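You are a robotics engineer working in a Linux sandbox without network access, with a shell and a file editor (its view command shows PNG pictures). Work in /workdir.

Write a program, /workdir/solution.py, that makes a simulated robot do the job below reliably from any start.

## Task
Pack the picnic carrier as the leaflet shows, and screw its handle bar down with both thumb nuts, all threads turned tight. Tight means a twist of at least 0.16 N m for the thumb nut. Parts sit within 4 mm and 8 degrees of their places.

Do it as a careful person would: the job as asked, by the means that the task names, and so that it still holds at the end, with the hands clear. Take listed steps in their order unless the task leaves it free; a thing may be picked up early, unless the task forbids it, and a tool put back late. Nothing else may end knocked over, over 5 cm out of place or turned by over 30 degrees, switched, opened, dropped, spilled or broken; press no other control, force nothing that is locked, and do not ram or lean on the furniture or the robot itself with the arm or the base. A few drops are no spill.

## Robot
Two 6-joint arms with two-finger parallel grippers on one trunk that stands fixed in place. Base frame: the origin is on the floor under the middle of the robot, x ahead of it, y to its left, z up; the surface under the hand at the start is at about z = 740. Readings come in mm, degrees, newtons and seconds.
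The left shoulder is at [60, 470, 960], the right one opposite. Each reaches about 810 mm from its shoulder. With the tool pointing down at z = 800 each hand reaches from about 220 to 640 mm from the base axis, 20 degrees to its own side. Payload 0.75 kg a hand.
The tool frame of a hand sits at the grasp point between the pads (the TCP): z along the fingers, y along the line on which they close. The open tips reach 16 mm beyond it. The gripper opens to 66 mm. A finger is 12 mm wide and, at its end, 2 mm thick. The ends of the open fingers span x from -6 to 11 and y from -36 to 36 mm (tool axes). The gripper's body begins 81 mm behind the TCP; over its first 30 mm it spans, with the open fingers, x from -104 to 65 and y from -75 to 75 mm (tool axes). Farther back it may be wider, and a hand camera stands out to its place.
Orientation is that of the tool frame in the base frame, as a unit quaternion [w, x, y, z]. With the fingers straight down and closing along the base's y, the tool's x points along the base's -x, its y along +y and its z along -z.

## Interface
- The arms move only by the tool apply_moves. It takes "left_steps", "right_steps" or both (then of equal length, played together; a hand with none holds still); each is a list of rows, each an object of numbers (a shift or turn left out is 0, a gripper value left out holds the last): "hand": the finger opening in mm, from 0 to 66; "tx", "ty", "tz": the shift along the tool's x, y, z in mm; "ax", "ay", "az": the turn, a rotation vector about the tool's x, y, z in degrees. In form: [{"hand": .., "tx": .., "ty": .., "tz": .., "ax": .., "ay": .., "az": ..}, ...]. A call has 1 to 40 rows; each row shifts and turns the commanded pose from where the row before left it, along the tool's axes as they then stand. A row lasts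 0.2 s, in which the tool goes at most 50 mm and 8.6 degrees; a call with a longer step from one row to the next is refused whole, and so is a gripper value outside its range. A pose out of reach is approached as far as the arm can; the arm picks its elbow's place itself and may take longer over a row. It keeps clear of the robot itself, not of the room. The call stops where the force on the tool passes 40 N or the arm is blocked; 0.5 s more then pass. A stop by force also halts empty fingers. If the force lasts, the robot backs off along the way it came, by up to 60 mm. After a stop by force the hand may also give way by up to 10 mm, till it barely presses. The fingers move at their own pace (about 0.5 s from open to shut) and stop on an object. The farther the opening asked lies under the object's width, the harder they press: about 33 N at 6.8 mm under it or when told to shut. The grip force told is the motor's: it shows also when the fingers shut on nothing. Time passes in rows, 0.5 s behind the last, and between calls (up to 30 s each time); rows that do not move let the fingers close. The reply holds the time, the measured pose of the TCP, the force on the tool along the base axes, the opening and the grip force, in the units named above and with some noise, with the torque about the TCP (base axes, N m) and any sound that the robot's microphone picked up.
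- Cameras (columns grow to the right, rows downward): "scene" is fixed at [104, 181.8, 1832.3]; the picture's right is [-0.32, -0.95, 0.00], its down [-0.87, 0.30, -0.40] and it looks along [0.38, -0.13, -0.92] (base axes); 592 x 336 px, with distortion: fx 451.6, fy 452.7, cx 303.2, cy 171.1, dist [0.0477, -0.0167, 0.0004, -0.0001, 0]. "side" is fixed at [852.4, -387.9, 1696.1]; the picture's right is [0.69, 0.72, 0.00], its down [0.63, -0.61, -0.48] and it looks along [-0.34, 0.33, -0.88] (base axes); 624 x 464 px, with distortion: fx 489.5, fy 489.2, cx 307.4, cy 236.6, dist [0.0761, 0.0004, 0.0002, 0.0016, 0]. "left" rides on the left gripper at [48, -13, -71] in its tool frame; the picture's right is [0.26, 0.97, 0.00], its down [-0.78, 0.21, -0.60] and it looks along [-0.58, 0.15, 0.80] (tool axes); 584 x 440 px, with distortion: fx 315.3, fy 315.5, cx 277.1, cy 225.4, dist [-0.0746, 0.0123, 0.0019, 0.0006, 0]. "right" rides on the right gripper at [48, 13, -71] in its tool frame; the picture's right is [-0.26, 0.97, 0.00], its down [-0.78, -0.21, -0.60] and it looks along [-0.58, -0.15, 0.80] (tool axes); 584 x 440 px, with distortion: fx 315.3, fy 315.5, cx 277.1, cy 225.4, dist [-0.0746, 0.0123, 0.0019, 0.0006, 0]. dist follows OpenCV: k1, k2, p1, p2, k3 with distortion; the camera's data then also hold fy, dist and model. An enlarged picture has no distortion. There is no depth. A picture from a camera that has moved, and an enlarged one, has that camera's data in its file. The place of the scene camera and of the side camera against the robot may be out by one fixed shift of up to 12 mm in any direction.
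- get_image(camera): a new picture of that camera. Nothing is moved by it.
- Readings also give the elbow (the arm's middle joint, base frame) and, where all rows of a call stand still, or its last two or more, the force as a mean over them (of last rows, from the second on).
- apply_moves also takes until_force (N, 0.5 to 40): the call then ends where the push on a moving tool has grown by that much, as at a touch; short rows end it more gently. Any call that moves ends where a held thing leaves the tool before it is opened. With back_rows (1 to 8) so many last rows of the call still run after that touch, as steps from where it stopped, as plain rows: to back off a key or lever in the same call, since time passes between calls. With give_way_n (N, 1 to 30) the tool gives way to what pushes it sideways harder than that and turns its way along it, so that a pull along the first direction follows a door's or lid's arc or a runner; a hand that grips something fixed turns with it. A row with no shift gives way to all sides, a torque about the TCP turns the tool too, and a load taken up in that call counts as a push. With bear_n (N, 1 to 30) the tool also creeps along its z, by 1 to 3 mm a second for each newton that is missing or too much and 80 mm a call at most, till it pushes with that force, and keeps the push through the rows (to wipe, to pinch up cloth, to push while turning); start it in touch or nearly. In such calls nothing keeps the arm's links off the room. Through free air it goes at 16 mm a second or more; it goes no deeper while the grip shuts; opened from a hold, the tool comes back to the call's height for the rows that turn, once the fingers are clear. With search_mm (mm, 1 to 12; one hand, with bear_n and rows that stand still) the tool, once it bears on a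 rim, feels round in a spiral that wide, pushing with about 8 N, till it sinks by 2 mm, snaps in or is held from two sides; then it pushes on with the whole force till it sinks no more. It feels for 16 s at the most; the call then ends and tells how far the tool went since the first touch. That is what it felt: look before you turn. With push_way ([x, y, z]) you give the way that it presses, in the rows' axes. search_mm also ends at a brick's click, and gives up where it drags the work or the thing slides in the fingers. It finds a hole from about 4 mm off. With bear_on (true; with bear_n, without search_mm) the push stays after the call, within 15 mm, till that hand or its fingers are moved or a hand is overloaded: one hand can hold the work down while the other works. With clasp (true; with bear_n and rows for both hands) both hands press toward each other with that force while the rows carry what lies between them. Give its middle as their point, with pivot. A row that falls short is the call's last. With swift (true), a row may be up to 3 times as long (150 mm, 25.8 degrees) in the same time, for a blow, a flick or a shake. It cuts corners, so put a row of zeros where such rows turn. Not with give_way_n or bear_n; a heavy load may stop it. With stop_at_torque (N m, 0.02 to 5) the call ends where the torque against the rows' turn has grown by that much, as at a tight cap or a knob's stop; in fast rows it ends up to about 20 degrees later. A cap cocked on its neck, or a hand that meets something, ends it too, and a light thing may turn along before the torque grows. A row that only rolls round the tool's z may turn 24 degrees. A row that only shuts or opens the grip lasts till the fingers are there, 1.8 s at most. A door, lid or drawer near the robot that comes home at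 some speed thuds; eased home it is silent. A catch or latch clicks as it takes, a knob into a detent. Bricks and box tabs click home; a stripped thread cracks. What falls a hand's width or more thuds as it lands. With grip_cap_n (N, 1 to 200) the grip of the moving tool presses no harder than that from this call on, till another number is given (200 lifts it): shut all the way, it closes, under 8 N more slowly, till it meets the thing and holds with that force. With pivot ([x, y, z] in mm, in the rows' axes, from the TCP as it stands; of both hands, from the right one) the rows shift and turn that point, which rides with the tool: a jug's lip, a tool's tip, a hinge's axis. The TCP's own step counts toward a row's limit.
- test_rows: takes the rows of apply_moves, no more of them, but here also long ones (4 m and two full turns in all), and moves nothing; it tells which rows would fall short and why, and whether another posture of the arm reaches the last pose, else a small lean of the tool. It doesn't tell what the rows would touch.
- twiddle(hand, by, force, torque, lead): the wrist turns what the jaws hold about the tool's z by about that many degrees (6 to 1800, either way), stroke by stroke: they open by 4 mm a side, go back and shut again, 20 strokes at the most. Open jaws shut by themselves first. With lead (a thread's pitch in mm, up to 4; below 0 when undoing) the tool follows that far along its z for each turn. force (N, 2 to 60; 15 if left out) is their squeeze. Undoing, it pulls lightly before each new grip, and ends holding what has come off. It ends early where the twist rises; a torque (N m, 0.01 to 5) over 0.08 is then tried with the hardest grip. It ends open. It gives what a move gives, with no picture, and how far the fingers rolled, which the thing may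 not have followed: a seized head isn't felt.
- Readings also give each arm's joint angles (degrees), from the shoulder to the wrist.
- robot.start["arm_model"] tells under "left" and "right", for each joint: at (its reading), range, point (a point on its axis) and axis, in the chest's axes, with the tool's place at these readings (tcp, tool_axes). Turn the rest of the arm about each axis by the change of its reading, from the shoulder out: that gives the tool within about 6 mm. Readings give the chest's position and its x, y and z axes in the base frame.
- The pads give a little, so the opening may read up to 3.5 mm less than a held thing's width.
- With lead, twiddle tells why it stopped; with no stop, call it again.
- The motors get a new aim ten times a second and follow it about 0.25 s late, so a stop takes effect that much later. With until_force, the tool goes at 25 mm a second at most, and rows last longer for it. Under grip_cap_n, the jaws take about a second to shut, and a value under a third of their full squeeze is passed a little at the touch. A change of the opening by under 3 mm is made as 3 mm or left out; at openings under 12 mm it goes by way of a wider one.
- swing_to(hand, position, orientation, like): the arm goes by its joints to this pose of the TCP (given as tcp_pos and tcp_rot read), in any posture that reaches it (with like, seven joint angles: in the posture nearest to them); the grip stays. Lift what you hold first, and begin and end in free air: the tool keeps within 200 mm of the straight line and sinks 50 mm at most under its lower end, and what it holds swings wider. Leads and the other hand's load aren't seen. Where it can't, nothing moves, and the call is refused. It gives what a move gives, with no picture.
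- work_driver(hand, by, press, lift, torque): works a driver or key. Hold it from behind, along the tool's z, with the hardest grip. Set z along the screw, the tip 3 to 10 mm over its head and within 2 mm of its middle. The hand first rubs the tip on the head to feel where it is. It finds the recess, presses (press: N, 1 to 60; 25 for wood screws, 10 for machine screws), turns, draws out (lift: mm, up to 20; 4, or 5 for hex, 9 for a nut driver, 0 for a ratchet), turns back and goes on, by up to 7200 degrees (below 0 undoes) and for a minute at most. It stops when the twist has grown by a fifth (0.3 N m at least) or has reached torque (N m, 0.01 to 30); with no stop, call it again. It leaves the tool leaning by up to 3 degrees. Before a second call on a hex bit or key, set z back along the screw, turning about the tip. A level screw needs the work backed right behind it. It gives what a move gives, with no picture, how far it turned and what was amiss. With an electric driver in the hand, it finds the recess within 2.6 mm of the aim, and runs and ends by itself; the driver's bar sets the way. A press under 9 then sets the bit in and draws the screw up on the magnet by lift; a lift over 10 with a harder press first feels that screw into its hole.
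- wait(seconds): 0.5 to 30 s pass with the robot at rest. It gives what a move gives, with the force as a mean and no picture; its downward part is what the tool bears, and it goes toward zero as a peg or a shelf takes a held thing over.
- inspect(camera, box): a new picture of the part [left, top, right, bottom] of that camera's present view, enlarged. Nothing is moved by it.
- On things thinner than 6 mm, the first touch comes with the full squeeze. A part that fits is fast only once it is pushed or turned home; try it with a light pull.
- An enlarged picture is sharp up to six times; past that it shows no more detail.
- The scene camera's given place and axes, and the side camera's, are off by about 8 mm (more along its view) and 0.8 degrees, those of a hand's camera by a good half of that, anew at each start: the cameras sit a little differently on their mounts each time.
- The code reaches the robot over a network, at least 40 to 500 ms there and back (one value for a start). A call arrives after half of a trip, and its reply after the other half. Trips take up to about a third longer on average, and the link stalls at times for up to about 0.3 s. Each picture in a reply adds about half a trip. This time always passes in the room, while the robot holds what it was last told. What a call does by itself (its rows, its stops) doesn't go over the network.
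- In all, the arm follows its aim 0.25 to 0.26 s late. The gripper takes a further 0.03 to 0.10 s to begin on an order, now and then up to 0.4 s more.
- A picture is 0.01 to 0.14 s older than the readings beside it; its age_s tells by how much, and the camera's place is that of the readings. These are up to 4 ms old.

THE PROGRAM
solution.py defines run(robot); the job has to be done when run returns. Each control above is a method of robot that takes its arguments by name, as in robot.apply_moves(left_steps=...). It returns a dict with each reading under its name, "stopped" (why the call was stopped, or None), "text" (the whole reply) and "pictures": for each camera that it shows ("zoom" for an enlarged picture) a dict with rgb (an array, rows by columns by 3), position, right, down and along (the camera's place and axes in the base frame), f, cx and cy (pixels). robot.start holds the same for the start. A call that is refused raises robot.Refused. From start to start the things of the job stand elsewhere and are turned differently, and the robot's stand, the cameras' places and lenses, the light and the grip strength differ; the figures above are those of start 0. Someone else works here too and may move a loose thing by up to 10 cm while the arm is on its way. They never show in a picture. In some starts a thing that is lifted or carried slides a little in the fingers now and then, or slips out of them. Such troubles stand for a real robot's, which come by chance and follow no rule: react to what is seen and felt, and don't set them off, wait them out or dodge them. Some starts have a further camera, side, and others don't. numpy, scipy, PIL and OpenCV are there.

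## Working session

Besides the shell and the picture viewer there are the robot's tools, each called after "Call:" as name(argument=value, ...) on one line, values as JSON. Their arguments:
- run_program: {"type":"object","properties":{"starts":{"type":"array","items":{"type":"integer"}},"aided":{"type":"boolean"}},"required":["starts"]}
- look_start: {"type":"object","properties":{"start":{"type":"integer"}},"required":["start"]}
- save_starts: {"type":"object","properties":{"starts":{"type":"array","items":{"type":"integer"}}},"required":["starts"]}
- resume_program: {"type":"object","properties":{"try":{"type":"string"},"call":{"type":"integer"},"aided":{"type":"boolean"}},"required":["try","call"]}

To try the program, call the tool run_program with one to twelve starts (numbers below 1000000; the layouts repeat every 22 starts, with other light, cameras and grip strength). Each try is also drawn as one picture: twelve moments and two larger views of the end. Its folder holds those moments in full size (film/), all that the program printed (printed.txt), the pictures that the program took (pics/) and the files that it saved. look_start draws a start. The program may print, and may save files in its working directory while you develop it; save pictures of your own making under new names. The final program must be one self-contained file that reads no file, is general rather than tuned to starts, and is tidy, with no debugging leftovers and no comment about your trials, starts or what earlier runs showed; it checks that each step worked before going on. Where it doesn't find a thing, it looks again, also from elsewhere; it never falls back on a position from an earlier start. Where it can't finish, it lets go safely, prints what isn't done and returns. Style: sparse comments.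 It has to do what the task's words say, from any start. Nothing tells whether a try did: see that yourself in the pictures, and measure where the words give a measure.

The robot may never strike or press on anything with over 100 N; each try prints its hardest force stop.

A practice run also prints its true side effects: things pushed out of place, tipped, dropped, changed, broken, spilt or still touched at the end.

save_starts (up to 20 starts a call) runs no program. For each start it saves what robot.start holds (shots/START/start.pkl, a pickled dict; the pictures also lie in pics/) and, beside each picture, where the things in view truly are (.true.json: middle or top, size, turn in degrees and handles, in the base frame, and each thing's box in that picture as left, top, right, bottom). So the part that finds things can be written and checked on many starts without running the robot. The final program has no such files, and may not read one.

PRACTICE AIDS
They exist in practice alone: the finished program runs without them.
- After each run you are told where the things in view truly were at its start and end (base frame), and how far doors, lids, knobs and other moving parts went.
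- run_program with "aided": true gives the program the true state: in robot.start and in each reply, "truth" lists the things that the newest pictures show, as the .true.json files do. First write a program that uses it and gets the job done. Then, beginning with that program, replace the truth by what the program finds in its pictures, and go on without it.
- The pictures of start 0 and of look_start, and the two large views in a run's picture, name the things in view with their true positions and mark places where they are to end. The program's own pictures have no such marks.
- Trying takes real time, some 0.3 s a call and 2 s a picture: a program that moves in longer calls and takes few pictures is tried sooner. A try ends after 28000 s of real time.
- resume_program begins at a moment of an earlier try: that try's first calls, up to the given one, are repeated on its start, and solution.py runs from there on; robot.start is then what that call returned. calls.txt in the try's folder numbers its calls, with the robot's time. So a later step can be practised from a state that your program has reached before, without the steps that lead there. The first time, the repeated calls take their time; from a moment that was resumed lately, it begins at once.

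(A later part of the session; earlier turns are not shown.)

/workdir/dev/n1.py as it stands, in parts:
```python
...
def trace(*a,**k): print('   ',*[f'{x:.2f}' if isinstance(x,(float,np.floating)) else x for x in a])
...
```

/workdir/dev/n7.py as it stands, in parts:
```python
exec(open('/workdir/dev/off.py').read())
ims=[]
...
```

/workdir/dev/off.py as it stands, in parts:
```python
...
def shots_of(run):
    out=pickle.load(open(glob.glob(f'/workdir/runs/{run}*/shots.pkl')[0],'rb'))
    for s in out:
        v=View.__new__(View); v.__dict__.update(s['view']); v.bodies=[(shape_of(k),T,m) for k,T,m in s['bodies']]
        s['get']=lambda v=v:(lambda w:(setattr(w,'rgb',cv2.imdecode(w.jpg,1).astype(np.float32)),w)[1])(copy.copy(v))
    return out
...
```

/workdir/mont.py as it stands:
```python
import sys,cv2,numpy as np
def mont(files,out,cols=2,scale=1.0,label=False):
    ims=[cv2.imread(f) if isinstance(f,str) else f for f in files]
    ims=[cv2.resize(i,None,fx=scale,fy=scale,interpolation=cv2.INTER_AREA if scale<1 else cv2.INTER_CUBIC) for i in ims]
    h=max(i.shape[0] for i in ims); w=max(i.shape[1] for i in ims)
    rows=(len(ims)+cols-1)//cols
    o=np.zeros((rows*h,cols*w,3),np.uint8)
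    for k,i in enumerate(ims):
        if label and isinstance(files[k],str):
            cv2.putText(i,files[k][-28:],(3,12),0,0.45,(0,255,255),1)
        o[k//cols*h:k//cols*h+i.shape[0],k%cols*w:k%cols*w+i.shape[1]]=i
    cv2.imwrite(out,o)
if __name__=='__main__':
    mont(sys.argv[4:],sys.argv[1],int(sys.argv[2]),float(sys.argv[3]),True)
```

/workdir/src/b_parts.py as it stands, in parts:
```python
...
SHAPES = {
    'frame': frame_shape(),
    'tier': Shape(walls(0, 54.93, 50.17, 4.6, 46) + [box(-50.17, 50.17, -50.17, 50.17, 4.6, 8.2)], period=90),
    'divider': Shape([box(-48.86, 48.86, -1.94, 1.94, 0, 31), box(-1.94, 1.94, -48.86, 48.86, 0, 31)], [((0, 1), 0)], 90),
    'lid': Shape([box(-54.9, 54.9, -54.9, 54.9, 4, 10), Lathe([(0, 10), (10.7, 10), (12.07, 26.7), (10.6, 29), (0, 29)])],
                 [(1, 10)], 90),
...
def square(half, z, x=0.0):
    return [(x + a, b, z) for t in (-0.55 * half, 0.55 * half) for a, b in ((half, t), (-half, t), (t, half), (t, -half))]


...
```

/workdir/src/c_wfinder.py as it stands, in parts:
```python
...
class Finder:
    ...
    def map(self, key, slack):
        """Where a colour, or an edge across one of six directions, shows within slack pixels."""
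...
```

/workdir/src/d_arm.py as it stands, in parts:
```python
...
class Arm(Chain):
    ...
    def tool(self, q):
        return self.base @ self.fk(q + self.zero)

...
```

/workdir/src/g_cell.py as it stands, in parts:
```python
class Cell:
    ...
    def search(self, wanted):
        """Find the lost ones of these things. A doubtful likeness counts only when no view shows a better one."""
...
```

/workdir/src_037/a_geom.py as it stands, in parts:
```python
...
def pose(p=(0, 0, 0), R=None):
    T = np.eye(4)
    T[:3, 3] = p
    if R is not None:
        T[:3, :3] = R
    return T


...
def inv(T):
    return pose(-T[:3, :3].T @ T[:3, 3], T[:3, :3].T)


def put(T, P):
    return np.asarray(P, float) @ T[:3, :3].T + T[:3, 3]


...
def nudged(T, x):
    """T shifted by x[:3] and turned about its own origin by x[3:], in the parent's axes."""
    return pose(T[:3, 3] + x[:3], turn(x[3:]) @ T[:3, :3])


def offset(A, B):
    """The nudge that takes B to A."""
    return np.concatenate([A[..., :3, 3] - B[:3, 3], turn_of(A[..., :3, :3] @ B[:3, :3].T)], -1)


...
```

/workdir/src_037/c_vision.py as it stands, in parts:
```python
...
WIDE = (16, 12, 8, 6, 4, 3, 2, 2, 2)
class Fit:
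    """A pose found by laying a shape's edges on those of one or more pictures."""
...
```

Call:
run_program(starts=[26,27,29,33,34,35,36,37], aided=true)

```text
start 26: the program ran to its end; ended at 1289 s after 738 calls; force stops 0; side effects: none; picture: runs/040_start26/film.png
truly, at the start (base frame, mm): carrier frame middle [394.0, -10.0, 836.0], turned 178.0 degrees; green tier middle [578.0, 336.0, 763.0], turned 119.0 degrees; white tier middle [361.0, 351.0, 763.0], turned 35.0 degrees; pink tier middle [531.0, 172.0, 763.0], turned 93.0 degrees; cross divider middle [314.0, -342.0, 755.0], turned 9.0 degrees; tier lid middle [331.0, 170.0, 754.0], turned 143.0 degrees; sake flask middle [561.0, -200.0, 798.0], turned -141.0 degrees; sake cup middle [588.0, -22.0, 754.0], turned 172.0 degrees; sake flask middle [325.0, -183.0, 798.0], turned 71.0 degrees; sake cup middle [440.0, -249.0, 754.0], turned -87.0 degrees; spice shaker middle [407.0, -350.0, 780.0], turned 17.0 degrees; handle bar middle [496.0, -519.0, 765.0], turned -52.0 degrees; thumb nut middle [419.0, -157.0, 748.0], turned -6.0 degrees; thumb nut middle [242.0, -136.0, 748.0], turned -60.0 degrees; leaflet middle [745.0, -60.0, 873.0], turned -92.0 degrees
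truly, at the end (base frame, mm): carrier frame middle [363.0, -42.0, 836.0], turned 150.0 degrees; green tier middle [403.0, -66.0, 778.0], turned 60.0 degrees; white tier middle [403.0, -67.0, 820.0], turned 149.0 degrees; pink tier middle [403.0, -67.0, 862.0], turned 60.0 degrees; cross divider middle [403.0, -66.0, 778.0], turned -120.0 degrees; tier lid middle [403.0, -66.0, 895.0], turned -121.0 degrees; sake flask middle [339.0, 9.0, 812.0], turned 54.0 degrees; sake cup middle [588.0, -22.0, 754.0], turned 172.0 degrees; sake flask middle [306.0, -48.0, 812.0], turned -92.0 degrees; sake cup middle [261.0, -84.0, 754.0], turned 125.0 degrees; spice shaker middle [284.0, 4.0, 794.0], turned 151.0 degrees; handle bar middle [496.0, -519.0, 765.0], turned -52.0 degrees; thumb nut middle [520.0, -319.0, 748.0], turned -37.0 degrees; thumb nut middle [555.0, -300.0, 748.0], turned 153.0 degrees
Trouble('no grip takes the cup where it is')
END ['cup', 'cup', 'bar', 'nut', 'nut']

start 27: the program ran to its end; ended at 2353 s after 1153 calls; force stops 0; side effects: none; picture: runs/040_start27/film.png
truly, at the start (base frame, mm): carrier frame middle [463.0, 0.0, 836.0], turned 104.0 degrees; green tier middle [680.0, 508.0, 763.0], turned -36.0 degrees; white tier middle [358.0, 448.0, 763.0], turned 28.0 degrees; pink tier middle [664.0, 265.0, 763.0], turned -120.0 degrees; cross divider middle [308.0, -252.0, 755.0], turned -3.0 degrees; tier lid middle [351.0, 265.0, 754.0], turned 148.0 degrees; sake flask middle [480.0, -191.0, 798.0], turned -116.0 degrees; sake cup middle [637.0, -122.0, 754.0], turned -180.0 degrees; sake flask middle [529.0, -286.0, 798.0], turned 6.0 degrees; sake cup middle [291.0, -39.0, 754.0], turned 113.0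 degrees; spice shaker middle [397.0, -193.0, 780.0], turned 43.0 degrees; handle bar middle [550.0, -394.0, 765.0], turned 7.0 degrees; thumb nut middle [421.0, -319.0, 748.0], turned 103.0 degrees; thumb nut middle [593.0, -188.0, 748.0], turned 105.0 degrees
truly, at the end (base frame, mm): carrier frame middle [353.0, 8.0, 836.0], turned -80.0 degrees; green tier middle [345.0, 54.0, 778.0], turned 10.0 degrees; white tier middle [344.0, 54.0, 820.0], turned 100.0 degrees; pink tier middle [344.0, 53.0, 862.0], turned -80.0 degrees; tier lid middle [343.0, 53.0, 895.0], turned -170.0 degrees; sake flask middle [329.0, -45.0, 812.0], turned -136.0 degrees; sake cup middle [392.0, -33.0, 864.0], turned 70.0 degrees; sake flask middle [394.0, -32.0, 812.0], turned -149.0 degrees; sake cup middle [328.0, -44.0, 864.0], turned -71.0 degrees; spice shaker middle [370.0, -81.0, 794.0], turned -68.0 degrees; handle bar middle [353.0, 8.0, 938.0], turned 100.0 degrees; thumb nut middle [332.0, 125.0, 931.0], turned -138.0 degrees; thumb nut middle [375.0, -109.0, 931.0], turned -151.0 degrees
FINISHED real 2042
END []

start 29: the program ran to its end; ended at 3382 s after 1207 calls; force stops 0; side effects: none; picture: runs/040_start29/film.png
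truly, at the start (base frame, mm): carrier frame middle [516.0, 6.0, 836.0], turned -25.0 degrees; green tier middle [638.0, 462.0, 763.0], turned -98.0 degrees; white tier middle [463.0, 460.0, 763.0], turned -122.0 degrees; pink tier middle [630.0, 238.0, 763.0], turned -61.0 degrees; cross divider middle [412.0, -224.0, 755.0], turned -87.0 degrees; tier lid middle [393.0, 217.0, 754.0], turned -151.0 degrees; sake flask middle [322.0, -213.0, 798.0], turned 2.0 degrees; sake cup middle [563.0, -153.0, 754.0], turned 97.0 degrees; sake flask middle [631.0, -284.0, 798.0], turned 50.0 degrees; sake cup middle [479.0, -333.0, 754.0], turned -173.0 degrees; spice shaker middle [678.0, -142.0, 780.0], turned -116.0 degrees; handle bar middle [579.0, -480.0, 765.0], turned 150.0 degrees; thumb nut middle [508.0, -263.0, 748.0], turned -126.0 degrees; thumb nut middle [334.0, -66.0, 748.0], turned -108.0 degrees
truly, at the end (base frame, mm): carrier frame middle [353.0, 20.0, 836.0], turned -91.0 degrees; green tier middle [507.0, 76.0, 795.0], turned -60.0 degrees; white tier middle [463.0, 460.0, 763.0], turned -122.0 degrees; pink tier middle [630.0, 238.0, 763.0], turned -61.0 degrees; cross divider middle [412.0, -224.0, 755.0], turned -87.0 degrees; tier lid middle [375.0, 261.0, 754.0], turned -90.0 degrees; sake flask middle [322.0, -213.0, 798.0], turned 2.0 degrees; sake cup middle [563.0, -153.0, 754.0], turned 97.0 degrees; sake flask middle [631.0, -284.0, 798.0], turned 50.0 degrees; sake cup middle [479.0, -333.0, 754.0], turned -173.0 degrees; spice shaker middle [588.0, -369.0, 780.0], turned -26.0 degrees; handle bar middle [579.0, -480.0, 765.0], turned 150.0 degrees; thumb nut middle [508.0, -263.0, 748.0], turned -126.0 degrees; thumb nut middle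 [495.0, 171.0, 748.0], turned -94.0 degrees
Trouble('the green tier is nowhere to be seen')
END ['green tier', 'divider', 'white tier', 'pink tier', 'lid', 'shaker', 'flask', 'flask', 'cup', 'cup', 'bar', 'nut', 'nut']

start 33: the program ran to its end; ended at 2119 s after 1137 calls; force stops 0; side effects: none; picture: runs/040_start33/film.png
truly, at the start (base frame, mm): carrier frame middle [478.0, 9.0, 836.0], turned -92.0 degrees; green tier middle [635.0, 430.0, 763.0], turned 167.0 degrees; white tier middle [464.0, 518.0, 763.0], turned -1.0 degrees; pink tier middle [567.0, 269.0, 763.0], turned -97.0 degrees; cross divider middle [329.0, -73.0, 755.0], turned -10.0 degrees; tier lid middle [363.0, 319.0, 754.0], turned 144.0 degrees; sake flask middle [542.0, -252.0, 798.0], turned -93.0 degrees; sake cup middle [363.0, 106.0, 754.0], turned 4.0 degrees; sake flask middle [649.0, -250.0, 798.0], turned -67.0 degrees; sake cup middle [698.0, -429.0, 754.0], turned -118.0 degrees; spice shaker middle [614.0, -122.0, 780.0], turned 71.0 degrees; handle bar middle [443.0, -356.0, 765.0], turned -22.0 degrees; thumb nut middle [368.0, -171.0, 748.0], turned 162.0 degrees; thumb nut middle [301.0, -234.0, 748.0], turned -177.0 degrees; leaflet middle [764.0, 109.0, 873.0], turned -89.0 degrees
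truly, at the end (base frame, mm): carrier frame middle [340.0, 21.0, 836.0], turned -90.0 degrees; green tier middle [339.0, 67.0, 778.0], turned -90.0 degrees; white tier middle [339.0, 67.0, 820.0], turned -89.0 degrees; pink tier middle [338.0, 66.0, 862.0], turned 1.0 degrees; cross divider middle [340.0, 66.0, 778.0], turned 91.0 degrees; tier lid middle [338.0, 65.0, 895.0], turned 0.0 degrees; sake flask middle [308.0, -27.0, 812.0], turned -33.0 degrees; sake cup middle [306.0, -28.0, 864.0], turned -29.0 degrees; sake flask middle [374.0, -25.0, 812.0], turned 24.0 degrees; sake cup middle [372.0, -26.0, 864.0], turned -27.0 degrees; spice shaker middle [341.0, -70.0, 794.0], turned -34.0 degrees; handle bar middle [339.0, 22.0, 938.0], turned 90.0 degrees; thumb nut middle [339.0, 140.0, 931.0], turned 35.0 degrees; thumb nut middle [341.0, -98.0, 931.0], turned -103.0 degrees
FINISHED real 1983
END []

start 34: the program ran to its end; ended at 2273 s after 999 calls; force stops 0; side effects: none; picture: runs/040_start34/film.png
truly, at the start (base frame, mm): carrier frame middle [428.0, 207.0, 836.0], turned 2.0 degrees; green tier middle [587.0, 584.0, 763.0], turned 6.0 degrees; white tier middle [374.0, 567.0, 763.0], turned -79.0 degrees; pink tier middle [586.0, 402.0, 763.0], turned -73.0 degrees; cross divider middle [416.0, -99.0, 755.0], turned -106.0 degrees; tier lid middle [388.0, 386.0, 754.0], turned 3.0 degrees; sake flask middle [576.0, -115.0, 798.0], turned -127.0 degrees; sake cup middle [414.0, 15.0, 754.0], turned 151.0 degrees; sake flask middle [296.0, -156.0, 798.0], turned -44.0 degrees; sake cup middle [578.0, -11.0, 754.0], turned 0.0 degrees; spice shaker middle [464.0, 77.0, 780.0], turned -78.0 degrees; handle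 bar middle [497.0, -313.0, 765.0], turned -175.0 degrees; thumb nut middle [380.0, -241.0, 748.0], turned 6.0 degrees; thumb nut middle [458.0, -219.0, 748.0], turned 77.0 degrees
truly, at the end (base frame, mm): carrier frame middle [342.0, 57.0, 836.0], turned -91.0 degrees; green tier middle [343.0, 104.0, 778.0], turned -1.0 degrees; white tier middle [343.0, 103.0, 820.0], turned 179.0 degrees; pink tier middle [343.0, 103.0, 862.0], turned 179.0 degrees; cross divider middle [343.0, 104.0, 778.0], turned -91.0 degrees; tier lid middle [343.0, 103.0, 895.0], turned -91.0 degrees; sake flask middle [374.0, 10.0, 812.0], turned -127.0 degrees; sake cup middle [307.0, 12.0, 864.0], turned 57.0 degrees; sake flask middle [308.0, 10.0, 812.0], turned -134.0 degrees; sake cup middle [374.0, 10.0, 864.0], turned 41.0 degrees; spice shaker middle [341.0, -34.0, 794.0], turned -109.0 degrees; handle bar middle [341.0, 56.0, 938.0], turned -91.0 degrees; thumb nut middle [344.0, 176.0, 931.0], turned -118.0 degrees; thumb nut middle [340.0, -62.0, 931.0], turned -153.0 degrees
FINISHED real 2038
END []

start 35: the program ran to its end; ended at 1877 s after 1001 calls; force stops 0; side effects: none; picture: runs/040_start35/film.png
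truly, at the start (base frame, mm): carrier frame middle [424.0, 6.0, 836.0], turned 175.0 degrees; green tier middle [629.0, 323.0, 763.0], turned 20.0 degrees; white tier middle [368.0, 376.0, 763.0], turned -53.0 degrees; pink tier middle [586.0, 170.0, 763.0], turned -90.0 degrees; cross divider middle [513.0, -167.0, 755.0], turned 57.0 degrees; tier lid middle [363.0, 205.0, 754.0], turned -126.0 degrees; sake flask middle [638.0, -140.0, 798.0], turned 40.0 degrees; sake cup middle [379.0, -167.0, 754.0], turned 140.0 degrees; sake flask middle [288.0, -214.0, 798.0], turned -35.0 degrees; sake cup middle [669.0, -364.0, 754.0], turned 41.0 degrees; spice shaker middle [349.0, -356.0, 780.0], turned -8.0 degrees; handle bar middle [481.0, -440.0, 765.0], turned 52.0 degrees; thumb nut middle [293.0, -108.0, 748.0], turned -50.0 degrees; thumb nut middle [395.0, -286.0, 748.0], turned -146.0 degrees
truly, at the end (base frame, mm): carrier frame middle [396.0, 29.0, 836.0], turned -133.0 degrees; green tier middle [428.0, 63.0, 778.0], turned 138.0 degrees; white tier middle [428.0, 63.0, 820.0], turned -132.0 degrees; pink tier middle [428.0, 63.0, 862.0], turned -132.0 degrees; tier lid middle [428.0, 63.0, 895.0], turned 48.0 degrees; sake flask middle [340.0, 17.0, 812.0], turned -62.0 degrees; sake cup middle [388.0, -28.0, 864.0], turned -101.0 degrees; sake flask middle [388.0, -27.0, 812.0], turned -119.0 degrees; sake cup middle [341.0, 16.0, 864.0], turned 50.0 degrees; spice shaker middle [334.0, -38.0, 794.0], turned 145.0 degrees; handle bar middle [396.0, 28.0, 938.0], turned 47.0 degrees; thumb nut middle [476.0, 116.0, 931.0], turned -12.0 degrees; thumb nut middle [315.0, -59.0, 931.0], turned -136.0 degrees
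FINISHED real 1908
END []

start 36: the program ran to its end; ended at 2187 s after 998 calls; force stops 0; side effects: picnic green was dropped, not set down; picnic lid was dropped, not set down; picnic flask0 was dropped, not set down; picture: runs/040_start36/film.png
truly, at the start (base frame, mm): carrier frame middle [488.0, -7.0, 836.0], turned -96.0 degrees; green tier middle [600.0, 402.0, 763.0], turned -63.0 degrees; white tier middle [399.0, 403.0, 763.0], turned 53.0 degrees; pink tier middle [512.0, 232.0, 763.0], turned 142.0 degrees; cross divider middle [318.0, -301.0, 755.0], turned -162.0 degrees; tier lid middle [359.0, 230.0, 754.0], turned 88.0 degrees; sake flask middle [362.0, 29.0, 798.0], turned -21.0 degrees; sake cup middle [516.0, -242.0, 754.0], turned 169.0 degrees; sake flask middle [452.0, -347.0, 798.0], turned 115.0 degrees; sake cup middle [644.0, -122.0, 754.0], turned -157.0 degrees; spice shaker middle [576.0, -373.0, 780.0], turned 172.0 degrees; handle bar middle [474.0, -443.0, 765.0], turned -2.0 degrees; thumb nut middle [659.0, -254.0, 748.0], turned -10.0 degrees; thumb nut middle [292.0, -58.0, 748.0], turned 156.0 degrees
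truly, at the end (base frame, mm): carrier frame middle [395.0, -41.0, 836.0], turned -76.0 degrees; green tier middle [384.0, 4.0, 778.0], turned 14.0 degrees; white tier middle [384.0, 4.0, 820.0], turned -76.0 degrees; pink tier middle [384.0, 3.0, 862.0], turned 104.0 degrees; cross divider middle [384.0, 5.0, 778.0], turned 14.0 degrees; tier lid middle [385.0, 3.0, 895.0], turned -166.0 degrees; sake flask middle [374.0, -96.0, 812.0], turned 21.0 degrees; sake cup middle [375.0, -97.0, 864.0], turned -87.0 degrees; sake flask middle [438.0, -80.0, 812.0], turned 98.0 degrees; sake cup middle [440.0, -79.0, 864.0], turned 176.0 degrees; spice shaker middle [417.0, -130.0, 794.0], turned 96.0 degrees; handle bar middle [395.0, -42.0, 938.0], turned 104.0 degrees; thumb nut middle [365.0, 74.0, 931.0], turned 94.0 degrees; thumb nut middle [424.0, -157.0, 931.0], turned -141.0 degrees
FINISHED real 1812
END []

start 37: the program did not end by itself; ended at 1106 s after 447 calls; force stops 0; side effects: none; picture: runs/040_start37/film.png
truly, at the start (base frame, mm): carrier frame middle [352.0, 39.0, 836.0], turned -90.0 degrees; green tier middle [623.0, 435.0, 763.0], turned 158.0 degrees; white tier middle [370.0, 450.0, 763.0], turned -79.0 degrees; pink tier middle [469.0, 261.0, 763.0], turned -106.0 degrees; cross divider middle [367.0, -155.0, 755.0], turned -90.0 degrees; tier lid middle [319.0, 268.0, 754.0], turned -90.0 degrees; sake flask middle [504.0, -82.0, 798.0], turned 88.0 degrees; sake cup middle [510.0, -199.0, 754.0], turned 10.0 degrees; sake flask middle [597.0, 139.0, 798.0], turned 125.0 degrees; sake cup middle [376.0, -267.0, 754.0], turned -105.0 degrees; spice shaker middle [481.0, 118.0, 780.0], turned 58.0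 degrees; handle bar middle [409.0, -443.0, 765.0], turned 47.0 degrees; thumb nut middle [742.0, -277.0, 748.0], turned 45.0 degrees; thumb nut middle [622.0, -386.0, 748.0], turned -4.0 degrees
truly, at the end (base frame, mm): carrier frame middle [341.0, 42.0, 836.0], turned -90.0 degrees; green tier middle [342.0, 89.0, 778.0], turned -90.0 degrees; white tier middle [370.0, 450.0, 763.0], turned -79.0 degrees; pink tier middle [469.0, 261.0, 763.0], turned -106.0 degrees; cross divider middle [308.0, 37.0, 806.0], turned -90.0 degrees; tier lid middle [319.0, 268.0, 754.0], turned -90.0 degrees; sake flask middle [504.0, -82.0, 798.0], turned 88.0 degrees; sake cup middle [510.0, -199.0, 754.0], turned 10.0 degrees; sake flask middle [597.0, 139.0, 798.0], turned 125.0 degrees; sake cup middle [376.0, -267.0, 754.0], turned -105.0 degrees; spice shaker middle [481.0, 118.0, 780.0], turned 58.0 degrees; handle bar middle [409.0, -443.0, 765.0], turned 47.0 degrees; thumb nut middle [492.0, 480.0, 748.0], turned 82.0 degrees; thumb nut middle [622.0, -386.0, 748.0], turned -4.0 degrees
```

```bash
cd /workdir; cat runs/040_start37/printed.txt | tail -5; tail -12 runs/040_start37/trace.txt | cut -c1-200; ls -la runs/040_start37 | tail -8; dmesg 2>/dev/null | tail -3; free -g; cat /tmp/s0.txt /tmp/s1.txt | grep -c " ok";  cat /tmp/s0.txt /tmp/s1.txt | grep -v " ok" | cut -c1-220
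```

```text
423   leads []
423 searched
425 search divider None None None
425   leads []
425 searched
425 AGAIN the divider is nowhere to be seen
437 register scene 0.67 [-0.01  0.    0.05  0.    0.    0.  ]
437 search divider None None None
437   leads []
437 searched
447 register side 0.63 [-0.36 -0.37 -0.44 -0.01  0.02  0.03]
447 search divider None None None
-rw-r--r--   1 agent agent   41738 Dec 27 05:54 o0425_4search.jpg
-rw-r--r--   1 agent agent  219833 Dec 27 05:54 o0437_5reg.jpg
-rw-r--r--   1 agent agent  235395 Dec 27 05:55 o0437_6search.jpg
-rw-r--r--   1 agent agent  359548 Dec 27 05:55 o0447_7reg.jpg
drwxr-xr-x   2 agent agent   20480 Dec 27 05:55 pics
-rw-r--r--   1 agent agent       0 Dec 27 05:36 printed.txt
-rw-r--r--   1 agent agent  116524 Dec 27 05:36 solution.py
-rw-r--r--   1 agent agent   12315 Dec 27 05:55 trace.txt
               total        used        free      shared  buff/cache   available
Mem:               3           0           3           0           0           3
Swap:              0           0           0
92
1 1 20s 15 TROUBLE no grip takes the cup where it is FRAME[340.   0.]90 SLIP green tier [408.  27.] tilt 0 0 MOVED shaker [ 320. -294.] SLIP cup [253.  88.] tilt 0 0
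8 2 56s 17 TROUBLE no grip takes the nut where it is SLIP flask [ 588. -446.] tilt 0 0 FRAME[360. -20.]-75 SLIP nut [ 420. -170.] tilt 90 30
9 2 92s 11 TROUBLE no grip takes the nut where it is SLIP divider [ 464. -106.] tilt 0 0 FRAME[385. -20.]-90 SLIP nut [523. 201.] tilt 180 -49
0 3 48s 21 TROUBLE no grip takes the nut where it is MOVED nut [ 432. -198.] FRAME[360.   0.]-90 SLIP bar [ 383. -189.] tilt 0 0 SLIP bar [447. 110.] tilt 0 0 SLIP nut [ 334. -143.] tilt 0 0
0 5 24s 12 TROUBLE no grip takes the flask where it is FRAME[360.   0.]-90 SLIP flask [ 244. -125.] tilt 90 -96 MOVED flask [254. -36.]
14 2 80s 16 TROUBLE no grip takes the cup where it is FRAME[400. -40.]-75 SLIP divider [ 350. -158.] tilt 0 0 SLIP cup [ 405. -175.] tilt 0 0 MOVED cup [ 677. -372.]
18 3 43s 16 TROUBLE no grip takes the nut where it is MOVED nut [282.   7.] FRAME[340. -20.]90 SLIP shaker [465. -52.] tilt 0 0
10 5 87s 14 TROUBLE the nut can not be stood up MOVED nut [ 594. -187.] FRAME[360.   0.]-75 SLIP nut [502. 120.] tilt 90 -93 SLIP nut [295. 341.] tilt 180 136
```

```bash
cd /workdir && cat > dev/rep.sh <<'E'
#!/bin/sh
# usage: rep.sh 038
for r in /workdir/runs/$1*; do echo "#### $(basename $r)"; awk '/DROP|slipped from/{f=1} /RESULT|=====|fetch|clear/{f=0} f||/AGAIN|Trouble|Error|STOP/' $r/trace.txt | grep -v "searched\|register\|carrier\|  held\|aligned\|wiggled\|bottom\|centred\|  near\|  down\|File\|\^\^\|^    \|calib\|took\|was dropped\|leads\| search \| spot \|DROP" | uniq | sed 's/np.float32//;s/\(\.[0-9][0-9]\)[0-9]*/\1/g' | cut -c1-${2:-150}; done
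E
for s in 26 27 33 34 35 36; do sh dev/rep.sh 040_start$s 130; done
```

```text
#### 040_start26
83   TRUTH [('thumb nut', [520.0, -319.0, 748.0], 0), ('thumb nut', [555.0, -300.0, 748.0], 0)]
104   study nut 0.32 [ 551.22 -298.57  740.83] 0.53
104 carry right 0 24 0.15
117   lifted 15 [-3.89 -5.17  2.82 -1.34  1.05 -0.13]
119   carried [ 2.16  5.37 -0.    0.   -0.   -0.1 ] [-0.57  0.72  9.53 -0.77  0.56 -0.12] 4.80
203   TRUTH [('cross divider', [349.0, -308.0, 755.0], 0)]
225   study divider 0.62 [ 345.73 -308.55  740.11] 0.27
230 AGAIN the divider is no longer under the hand
233 AGAIN the divider stands elsewhere
270   TRUTH [('white tier', [382.0, 325.0, 763.0], 0)]
292   study white tier 0.59 [375.22 327.44 740.23] 0.15
357 AGAIN the white tier does not go in
452   TRUTH [('tier lid', [345.0, 147.0, 754.0], 0)]
473   study lid 0.67 [339.12 148.95 739.97] 0.32
554   TRUTH [('sake flask', [329.0, -170.0, 798.0], 0)]
575   study flask 0.27 [ 323.69 -169.72  741.77] 0.46
586 STOP right stopped in row 6 (right hand): the held thing left the tool; the commanded pose is now the measured one
586 AGAIN the flask slipped from the hand
607   study flask 0.31 [ 322.87 -170.58  741.39] 0.50
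643   TRUTH [('sake flask', [310.0, -558.0, 798.0], 0)]
664   study flask 0.33 [ 307.36 -557.09  741.13] 0.47
713   TRUTH [('sake cup', [262.0, -90.0, 758.0], 152)]
736   study cup 0.26 [255.43 -84.06 769.43] 179.63
736 put right cup 180.00 inf None None
Traceback (most recent call last):
<run_path>.Trouble: no grip takes the cup where it is
#### 040_start27
62 AGAIN the cup is no longer under the hand
65 AGAIN the cup stands elsewhere
76   TRUTH [('sake cup', [453.0, -285.0, 756.0], 178)]
97   study cup 0.30 [ 452.57 -286.49  770.04] 179.40
97 put right cup 180.00 19.90 1 132.00
113 put right cup 97.20 3.44 0 42.00
162   TRUTH []
184   study nut 0.33 [ 423.69 -297.66  740.73] 0.69
292   TRUTH [('cross divider', [345.0, -68.0, 785.0], 0)]
313   study divider 0.62 [346.14 -68.75 771.5 ] 0.42
313 put right divider 0.42 1.58 0 0.00
367 STOP left stopped in row 6 (left hand): the held thing left the tool; the commanded pose is now the measured one
367 AGAIN the white tier slipped from the hand
388   study white tier 0.60 [407.85 386.79 740.79] 0.09
426   TRUTH [('pink tier', [602.0, 166.0, 763.0], 0)]
448   study pink tier 0.64 [605.33 165.06 740.48] 0.15
489   TRUTH [('tier lid', [350.0, 264.0, 754.0], 0)]
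511   study lid 0.67 [353.53 264.09 741.37] 0.18
604   TRUTH [('sake flask', [541.0, -111.0, 762.0], 90)]
635   study flask 0.23 [ 516.84 -164.96  762.28] 89.83
635 put right flask 90.00 11.01 1 110.00
644 STOP right stopped in row 8 (right hand): the held thing left the tool; the commanded pose is now the measured one
644 AGAIN the flask slipped from the hand
666   study flask 0.33 [ 480.62 -203.61  763.4 ] 90.00
666 put right flask 90.00 8.90 1 90.00
684 put right flask 90.00 2.39 0 48.00
943 AGAIN the left arm did not get where it was sent
965 STOP left stopped in row 20 (left hand): the torque grew by the amount asked; the commanded pose is now the measured one
1001   TRUTH [('thumb nut', [310.0, -117.0, 762.0], 0)]
1022   study nut 0.26 [ 311.11 -117.57  754.37] 0.57
1022 put right nut 0.57 6.35 0 20.00
1133 STOP right stopped in row 16 (right hand): the torque grew by the amount asked; the commanded pose is now the measured on
#### 040_start33
58   TRUTH [('sake cup', [390.0, 148.0, 754.0], 0)]
79   study cup 0.51 [387.51 148.83 740.67] 0.16
106   TRUTH [('cross divider', [478.0, 59.0, 769.0], 0)]
128   study divider 0.49 [475.46  59.71 754.44] 0.12
128 put right divider 0.12 2.85 0 0.00
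176 STOP left stopped in row 8 (left hand): the held thing left the tool; the commanded pose is now the measured one
176 AGAIN the nut slipped from the hand
197   study nut 0.09 [ 297.73 -237.39  764.15] 24.19
207   study nut 0.36 [ 404.93 -119.95  748.12] 52.69
207 put right nut 52.69 13.15 1 70.00
224 put right nut 90.00 2.11 0 48.00
251   TRUTH [('thumb nut', [319.0, 142.0, 748.0], 0)]
272   study nut 0.40 [317.5  143.63 741.03] 0.53
360   TRUTH [('green tier', [585.0, 255.0, 809.0], 0), ('pink tier', [567.0, 269.0, 763.0], 0)]
382   study green tier 0.57 [583.43 256.29 786.48] 0.10
382 put right green tier 0.10 1.35 0 0.00
486   TRUTH [('pink tier', [556.0, 235.0, 763.0], 0)]
508   study pink tier 0.65 [554.59 235.43 740.78] 0.34
518 STOP left stopped in row 6 (left hand): the held thing left the tool; the commanded pose is now the measured one
518 AGAIN the pink tier slipped from the hand
539   study pink tier 0.61 [520.95 192.45 740.33] 0.05
577   TRUTH [('tier lid', [396.0, 198.0, 762.0], 7)]
599   study lid 0.52 [394.28 196.97 748.99] 6.68
599 put right lid 6.68 1.12 0 0.00
776   TRUTH [('sake cup', [690.0, -366.0, 754.0], 0)]
797   study cup 0.56 [ 687.36 -366.47  740.7 ] 0.09
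830   TRUTH [('handle bar', [465.0, -150.0, 765.0], 0)]
851   study bar 0.48 [ 462.31 -150.    739.22] 0.56
980 STOP right stopped in row 15 (right hand): the torque grew by the amount asked; the commanded pose is now the measured on
1120 STOP left stopped in row 15 (left hand): the torque grew by the amount asked; the commanded pose is now the measured one
#### 040_start34
58   TRUTH [('sake cup', [527.0, -139.0, 754.0], 0)]
79   study cup 0.51 [ 528.36 -132.38  741.84] 0.56
112   TRUTH [('spice shaker', [487.0, 327.0, 754.0], 90)]
133   study shaker 0.28 [522.21 330.92 753.81] 89.35
133 put right shaker 90.00 11.55 1 90.00
152 put right shaker 90.00 2.51 0 48.00
154 AGAIN the shaker is not as it was
176   study shaker 0.26 [409.12  37.62 755.55] 90.31
176 put right shaker 90.00 2.36 0 42.00
178 AGAIN the shaker is not as it was
200   study shaker 0.26 [408.18  37.42 756.01] 89.82
200 put right shaker 90.00 2.51 0 48.00
202 AGAIN the shaker is not as it was
224   study shaker 0.24 [409.15  37.44 755.36] 89.94
224 put right shaker 90.00 2.51 0 48.00
226 AGAIN the shaker is not as it was
248   study shaker 0.25 [408.8   37.53 755.77] 90.31
248 put right shaker 90.00 2.50 0 48.00
296   TRUTH [('thumb nut', [380.0, -241.0, 748.0], 0), ('thumb nut', [457.0, -218.0, 748.0], 0)]
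318   study nut 0.19 [ 461.69 -212.56  737.08] 4.02
338   study nut 0.36 [ 459.45 -212.57  742.02] 1.01
360 AGAIN the cup stands elsewhere
375   TRUTH [('thumb nut', [428.0, -178.0, 748.0], 0), ('thumb nut', [409.0, -115.0, 748.0], 0)]
397   study nut 0.23 [ 429.34 -173.07  741.4 ] 2.45
752   TRUTH []
773   study bar 0.46 [517.22 -15.42 739.8 ] 0.65
876 STOP left stopped in row 15 (left hand): the torque grew by the amount asked; the commanded pose is now the measured one
972 STOP right stopped in row 16 (right hand): the torque grew by the amount asked; the commanded pose is now the measured on
#### 040_start35
167   TRUTH [('cross divider', [499.0, -37.0, 762.0], 9)]
188   study divider 0.56 [497.13 -37.21 747.84] 8.88
188 put right divider 8.88 0.89 0 10.00
348   TRUTH [('sake flask', [391.0, -161.0, 762.0], 90)]
370   study flask 0.07 [265.02  17.17 757.09] 24.25
390   study flask 0.07 [ 384.49 -185.25  763.6 ] 90.19
402   study flask 0.12 [ 432.33 -121.22  768.53] 89.17
419   study flask 0.38 [ 433.6  -122.21  762.02] 89.68
419 put right flask 90.00 12.60 1 110.00
436 put right flask 90.00 2.46 0 42.00
525 AGAIN the cup is not as it was
581   TRUTH [('sake cup', [592.0, -184.0, 754.0], 0)]
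602   study cup 0.43 [ 591.22 -187.    741.64] 0.17
634   TRUTH [('handle bar', [521.0, -287.0, 765.0], 0)]
655   study bar 0.50 [ 519.55 -289.85  740.49] 3.02
690   TRUTH [('thumb nut', [362.0, -104.0, 762.0], 0)]
711   study nut 0.20 [ 361.1  -105.73  754.36] 3.02
732   study nut 0.00 [ 533.28 -187.73  752.91] 90.31
744   study nut 0.21 [ 361.91 -106.88  755.5 ] 1.14
744 put right nut 1.14 2.98 0 20.00
841 STOP right stopped in row 17 (right hand): the torque grew by the amount asked; the commanded pose is now the measured on
870   TRUTH [('thumb nut', [543.0, 207.0, 748.0], 0)]
891   study nut 0.22 [544.04 205.37 740.66] 0.36
973 STOP left stopped in row 17 (left hand): the torque grew by the amount asked; the commanded pose is now the measured one
#### 040_start36
56   TRUTH [('thumb nut', [291.0, -58.0, 748.0], 0)]
78   study nut 0.30 [296.36 -58.86 740.5 ] 0.28
106   TRUTH [('sake flask', [591.0, -255.0, 762.0], 90)]
127   study flask 0.31 [ 574.87 -204.85  763.07] 89.94
127 put right flask 90.00 4.99 0 54.00
311 AGAIN the green tier does not go in
315   TRUTH [('green tier', [424.0, 15.0, 782.0], 0)]
336   study green tier 0.51 [429.83  13.83 758.96] 0.12
336 put right green tier 0.12 3.08 0 10.00
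477   TRUTH [('tier lid', [392.0, 164.0, 754.0], 0)]
498   study lid 0.44 [398.42 163.74 739.77] 0.51
640   TRUTH [('sake cup', [602.0, -232.0, 754.0], 0)]
661   study cup 0.51 [ 605.51 -235.16  741.24] 0.32
665 AGAIN the cup is no longer under the hand
668 AGAIN the cup is not as it was
829 STOP left stopped in row 18 (left hand): the torque grew by the amount asked; the commanded pose is now the measured one
968 STOP right stopped in row 14 (right hand): the torque grew by the amount asked; the commanded pose is now the measured on
```

```bash
cd /workdir && awk '$1>=300 && $1<=357' runs/040_start26/trace.txt | cut -c1-150 | grep -v "carrier\|wiggled"; echo; awk '$1>=255 && $1<=312' runs/040_start36/trace.txt | cut -c1-150 | grep -v "carrier\|wiggled"; echo;  awk '$1>=935 && $1<=946' runs/040_start27/trace.txt | cut -c1-260;  awk '$1>=152 && $1<=154' runs/040_start34/trace.txt | cut -c1-160; grep "station\|clear" runs/040_start26/trace.txt
```

```text
303 took white tier left tilt 10.00 gap 4.40 [0.21 0.9  0.43 0.03 0.14 0.46] q [-35.  37. 103.  19.  34. -76.]
305   held 0.55 250 [ 0.16 -0.22  7.76  0.57 -5.01 -0.29] gap 4.40
308   held 0.57 253 [ 0.19 -0.25  7.78  0.63 -4.99 -0.26] gap 4.40
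310   aligned [ 0.42  0.19  7.41  0.04 -0.27  0.28]
312   held 0.65 245 [ 0.8  -0.48  7.84  0.83 -4.52  0.03] gap 4.40
312   bottom [-1.54 -1.88  4.92 -0.55  0.3  -0.01]
315   held 0.68 244 [ 0.86 -0.53  7.82  0.74 -4.5  -0.09] gap 4.40
321   aligned [ 0.4   0.06  5.5  -0.04 -0.12  0.12]
323   held 0.67 242 [ 1.04 -0.63  7.63  0.82 -4.39 -0.17] gap 4.40
323   bottom [-1.26  0.69  3.02 -0.07  0.43  0.08]
326   held 0.74 242 [ 1.05 -0.6   7.57  0.69 -4.39 -0.16] gap 4.40
327   aligned [-0.66 -1.19  7.48 -0.1   0.26  0.11]
329   held 0.71 242 [ 1.06 -0.61  7.49  0.64 -4.38 -0.15] gap 4.40
329   bottom [-1.12  0.98  3.22 -0.07  0.52  0.03]
332   held 0.73 241 [ 1.07 -0.58  7.5   0.55 -4.37 -0.16] gap 4.40
339   aligned [-0.16  0.86  6.2   0.15  0.06  0.01]
341   held 0.69 240 [ 1.01 -0.68  7.43  0.85 -4.39 -0.1 ] gap 4.40
341   bottom [-0.4   0.34  3.1   0.06  0.19 -0.32]
344   held 0.73 239 [ 1.02 -0.61  7.25  0.5  -4.38 -0.08] gap 4.40
347   aligned [ 1.27 -1.    5.65 -0.01  0.2   0.02]
349   held 0.70 243 [ 1.05 -0.58  7.36  0.41 -4.41 -0.38] gap 4.40
349   bottom [-1.27  1.89  2.94  0.15  0.19 -0.03]
352   held 0.73 239 [ 1.07 -0.51  7.42  0.2  -4.38 -0.17] gap 4.40
354   aligned [-0.88  0.93  5.75 -0.06 -0.02 -0.1 ]
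356   held 0.66 237 [ 1.02 -0.58  7.35  0.39 -4.4  -0.22] gap 4.40
356   bottom [0.   0.8  2.99 0.19 0.18 0.04]
357 AGAIN the white tier does not go in

255   near green tier 0.45 0.61 0.60 416 [-0.28 -0.04  0.6  -0.08 -0.24  0.15]
258 took green tier left tilt 0.00 gap 4.40 [-0.06 -0.24  0.37  0.23  0.28 -0.23] q [-10.  56.  64.  -3.  62.  53.]
260   held 0.61 167 [-0.4  -0.15 -2.21  0.71 -0.04 -0.1 ] gap 4.40
263   held 0.54 165 [-0.52 -0.69 -3.84  1.39 -0.12 -0.14] gap 4.40
266   aligned [ 0.41  0.33  5.58  0.12 -0.22 -0.07]
268   held 0.42 162 [-0.52 -0.74 -3.92  0.91  0.14 -0.1 ] gap 4.40
268   bottom [ 1.36 -0.44  3.8   0.57  0.05  0.12]
271   held 0.41 164 [-0.52 -0.76 -3.96  1.16  0.19 -0.05] gap 4.40
272   aligned [ 0.39 -0.32  6.91 -0.13 -0.02  0.25]
274   held 0.53 162 [-0.36 -1.04 -5.09  1.82  0.2  -0.04] gap 4.40
274   bottom [ 1.38 -1.43  4.21 -0.56 -0.28  0.02]
277   held 0.43 162 [-0.4  -1.05 -5.09  1.85  0.32 -0.05] gap 4.40
280   aligned [ 2.1   0.25  6.76  0.13  0.14 -0.01]
282   held 0.43 159 [-0.41 -1.12 -5.18  1.03  0.43 -0.19] gap 4.40
282   bottom [ 2.16  2.77  5.44  1.06 -0.2   0.09]
285   held 0.42 162 [-0.4  -1.09 -5.16  1.15  0.3  -0.03] gap 4.40
286   aligned [-0.98 -0.52  6.42 -0.1   0.07 -0.03]
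288   held 0.44 161 [-0.25 -1.01 -5.23  1.58  0.04 -0.09] gap 4.40
288   bottom [ 1.35 -1.55  4.26 -0.43 -0.37  0.07]
291   held 0.45 162 [-0.38 -1.02 -5.12  2.01  0.1  -0.12] gap 4.40
296   aligned [ 0.2   1.04  7.68 -0.02 -0.14 -0.14]
298   held 0.42 161 [-0.46 -1.07 -5.15  1.44 -0.03 -0.06] gap 4.40
298   bottom [-0.09 -0.59  4.77  0.48 -0.2   0.06]
301   held 0.43 161 [-0.43 -1.05 -5.09  1.61 -0.12 -0.01] gap 4.40
308   aligned [-0.8  -1.44  6.52 -0.04  0.08 -0.03]
310   held 0.41 159 [-0.42 -1.05 -5.11  1.71 -0.93 -0.29] gap 4.40
310   bottom [ 1.24 -1.06  5.15 -0.03 -0.62  0.21]
311 AGAIN the green tier does not go in

936   grip [0.5  0.26 0.2 ] 25.20 up 2.81
938   stroke 0.14 25.20 144.03
941   carrier 0.07 164 [ 0.36  0.17 -0.36 -0.01 -0.01 -0.1 ]
942   carrier 0.07 164 [ 0.44  0.04 -0.53 -0.02 -0.02 -0.08]
942 AGAIN the carrier is not where it was
943 REACH out of reach, approached as far as the arm can: row 1 (row 1: the arm can't take that pose from this posture; short by 0.0 mm and 3.0 degrees)
943 AGAIN the left arm did not get where it was sent
152 spot shaker 0.30 0.42 [ 0.5  -1.5  -0.   -0.    0.   -0.68] 1.00
152 put right shaker 90.00 2.51 0 48.00
154 spot shaker 0.17 0.34 [-0.36  0.01 -0.01 -0.    0.    0.16] 1.00
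154 AGAIN the shaker is not as it was
56 station [389.82  -8.44] 178.42 -> [360. -40.] 150.00
56 clear nut 5.41 [ 415.01 -156.73] -> [ 515. -320.]
72 clear nut 8.57 [ 237.38 -135.8 ] -> [ 605. -380.]
```

```bash
cd /workdir && python3 mont.py /tmp/m.png 2 1 runs/040_start26/o0341_*held.jpg runs/040_start26/o0341_*carrier.jpg runs/040_start36/o0260_*held.jpg runs/040_start36/o0298_*held.jpg runs/040_start27/o0941_*carrier.jpg runs/040_start34/o0154_*spot.jpg
```

```text
(no output)
```

View /tmp/m.png

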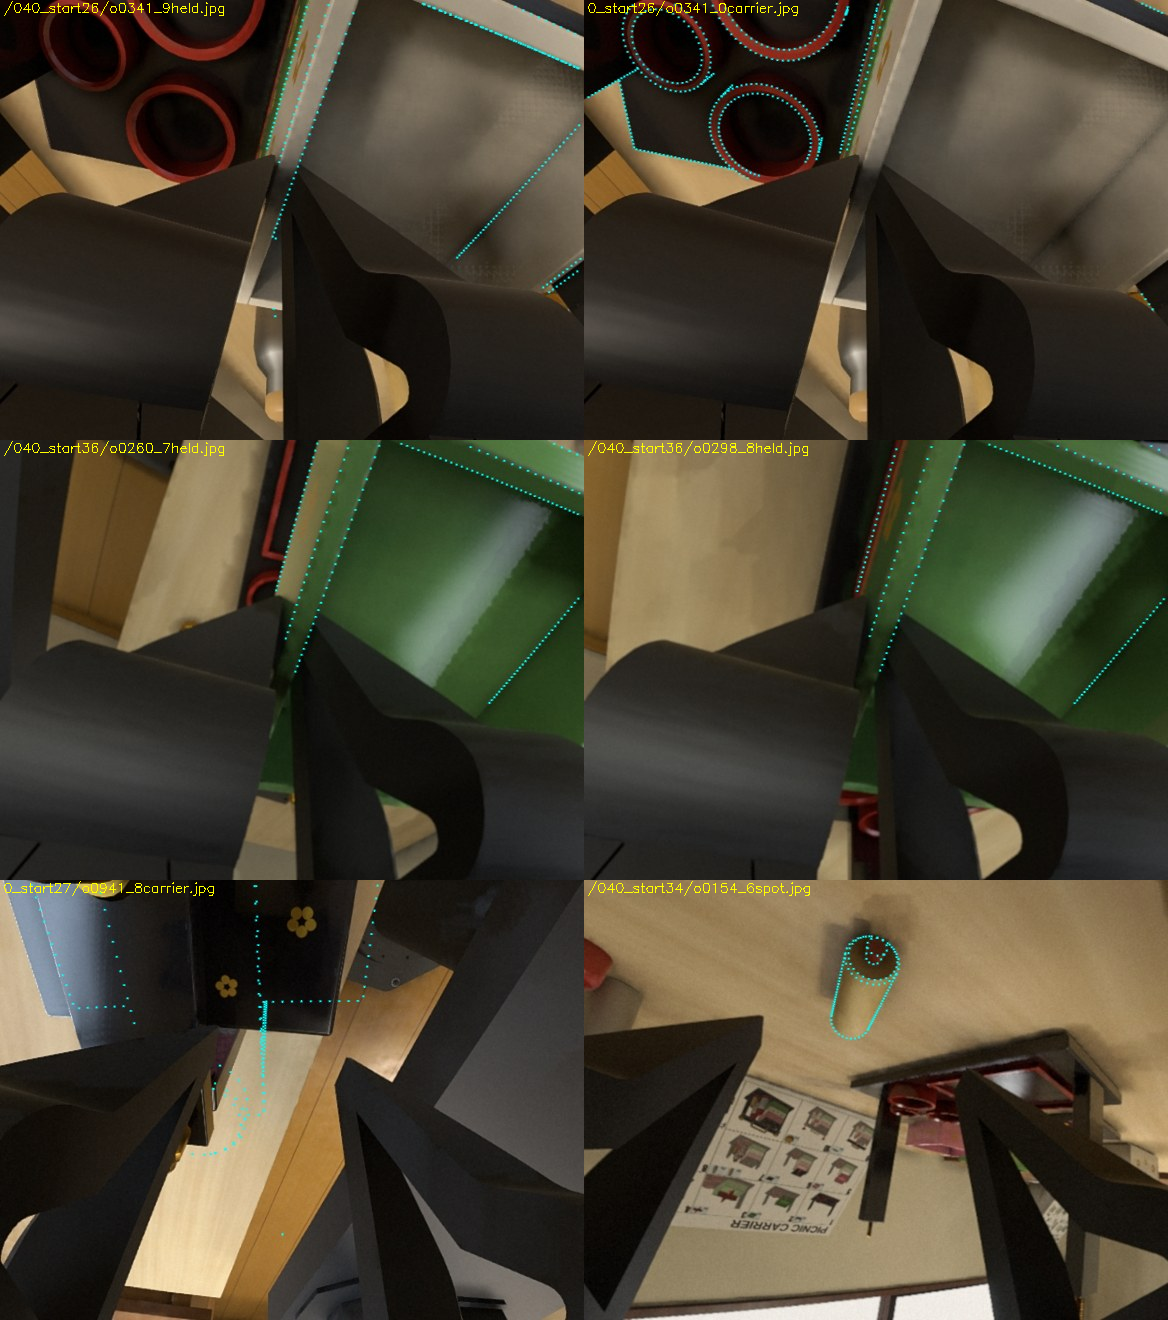

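```bash
cd /workdir && cat > dev/n8.py <<'E'
exec(open('/workdir/dev/off.py').read())
import re
num=lambda l:np.array(list(map(float,re.search(r'\[(.*?)\]',l).group(1).split())))
pad=np.array([3,0,10.])
def refit(view,shape,held,nominal,sig):
    if sig is not None:
        d=offset(held@inv(nominal)@pose(pad),pose(pad)); prior=nudged(pose(pad),d*[1,0,1,0,1,0])@pose(-pad)@nominal
    else: prior=held; sig=[0.8,0.5,0.7,1,1.2,1]
    T,R,p=view.tool@held,view.tool[:3,:3],put(view.tool,pad); L=block_diag(R,R); L[:3,3:]=np.radians(np.cross(R.T,T[:3,3]-p)).T
    f=Fit([(view,shape)],T,L@np.diag(np.square(sig))@L.T,view.tool@prior,WIDE); return inv(view.tool)@f.T,f.score
rows=[]
for run in sorted(glob.glob('/workdir/runs/0[34]*')):
    if not os.path.exists(run+'/shots.pkl') or os.path.basename(run)<'031': continue
    S=shots_of(os.path.basename(run)); H={s['n']:s for s in S if s['show']=='held'}; seq=[]
    for l in open(run+'/trace.txt'):
        if ' took ' in l: seq=[]; kind='tier' if 'tier' in l else None; bots=[]
        elif '  held ' in l and kind: seq.append((int(l.split()[0]),num(l)))
        elif '  bottom ' in l and kind: bots.append((len(seq)-1,num(l)))
        elif ('RESULT' in l or 'does not go in' in l) and seq and kind and bots and 'tool' in H[seq[0][0]]['view']:
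            s=H[seq[0][0]]; h0=inv(s['view']['tool'])@s['items'][0][1]; nominal=pose(pad)@inv(nudged(pose(pad),seq[0][1]))@h0
            out=[]; k,b=bots[-1]; old=H[seq[k][0]]['items'][0][1]
            for sig in (None,[0.8,0.5,0.7,1,1.2,1],[0.8,0.25,0.7,0.6,1.2,0.6],[0.8,0.25,1.2,0.6,1.2,0.6]):
                held=h0 if np.abs(seq[0][1]).max()>3 else nominal
                for n,_ in seq[:k+1]: v=H[n]['get'](); held,sc=refit(v,SHAPES['tier'],held,nominal,sig)
                out.append(b[2]+(v.tool@held-old)[2,3])
            rows.append([b[2]]+out); 
            if np.abs(rows[-1]).max()>2: print(os.path.basename(run),seq[k][0],len(bots),seq[k][1],np.array(rows[-1]),flush=True)
            seq=[]
rows=np.array(rows); print(len(rows),rows.mean(0),rows.std(0))
E
timeout 570 python3 dev/n8.py; awk '$1>=905 && $1<=941' runs/040_start27/trace.txt | cut -c1-120
```

```text
031_start10 244 8 [-0.56 -0.79  0.62  1.16 -0.43 -0.05] [2.58 3.38 0.74 0.68 0.64]
031_start10 339 8 [ 0.57 -0.07  5.2   0.27  2.12 -0.06] [0.98 2.64 0.82 0.79 0.8 ]
031_start13 223 1 [ 1.23  0.02  2.78  0.31 -0.44 -0.35] [0.38 1.9  1.72 2.93 2.48]
031_start9 162 3 [-0.04  0.04  0.15  0.54 -4.92 -0.35] [1.98 2.05 2.1  2.06 2.09]
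032_start18 317 8 [-0.57 -0.42 -1.63  0.22 -2.6  -0.05] [2.08 0.26 0.35 0.24 0.25]
037_start22 127 1 [ 0.54  0.72  0.07 -0.33 -0.64 -0.18] [2.08 2.09 1.59 2.79 3.39]
037_start24 181 2 [-1.31 -0.03  5.5   0.32 -1.16 -0.05] [0.85 4.14 4.81 6.27 3.67]
038_start30 158 1 [ 0.92  0.67 -1.43 -0.72  0.85  0.02] [-1.06 -1.54 -1.02 -2.73  0.32]
039_start26 297 1 [ 0.57 -0.08  0.27  0.43  1.37 -0.26] [1.46 1.83 2.01 1.5  1.41]
039_start31 395 6 [10.88 -0.23  1.01  0.59 -0.25 -0.37] [3.2  3.03 2.99 2.92 2.92]
039_start31 429 1 [-1.77 -0.33  9.02  1.1   0.5  -0.4 ] [ 1.89  8.5  10.65 11.19  9.21]
040_start26 356 6 [ 1.02 -0.58  7.35  0.39 -4.4  -0.22] [ 2.99  2.99  2.81 -0.07 -0.22]
040_start33 469 1 [0.35 0.21 3.86 0.92 0.43 0.13] [-1.67  2.47  2.75  2.75  3.28]
040_start36 310 6 [-0.42 -1.05 -5.11  1.71 -0.93 -0.29] [5.15 2.11 2.75 2.5  2.89]
106 [0.44 0.4  0.49 0.55 0.69] [0.96 1.28 1.34 1.45 1.16]
907   grip [ 0.12 -1.01 -0.28] 25.20 up 5.22
909   stroke 0.11 25.50 143.91
912   carrier 0.42 118 [ 0.42  0.2  -0.56 -0.06  0.01  0.3 ]
917   grip [ 0.21  1.68 -2.18] 25.80 up 4.42
919   stroke 0.22 25.80 143.81
922   carrier 0.23 122 [ 0.09  0.27  0.43  0.04 -0.01  0.15]
927   grip [0.65 1.12 0.47] 25.80 up 3.61
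929   stroke 0.19 25.80 144.81
932   carrier 0.23 116 [0.61 0.23 0.34 0.02 0.02 0.21]
936   grip [0.5  0.26 0.2 ] 25.20 up 2.81
938   stroke 0.14 25.20 144.03
941   carrier 0.07 164 [ 0.36  0.17 -0.36 -0.01 -0.01 -0.1 ]
```

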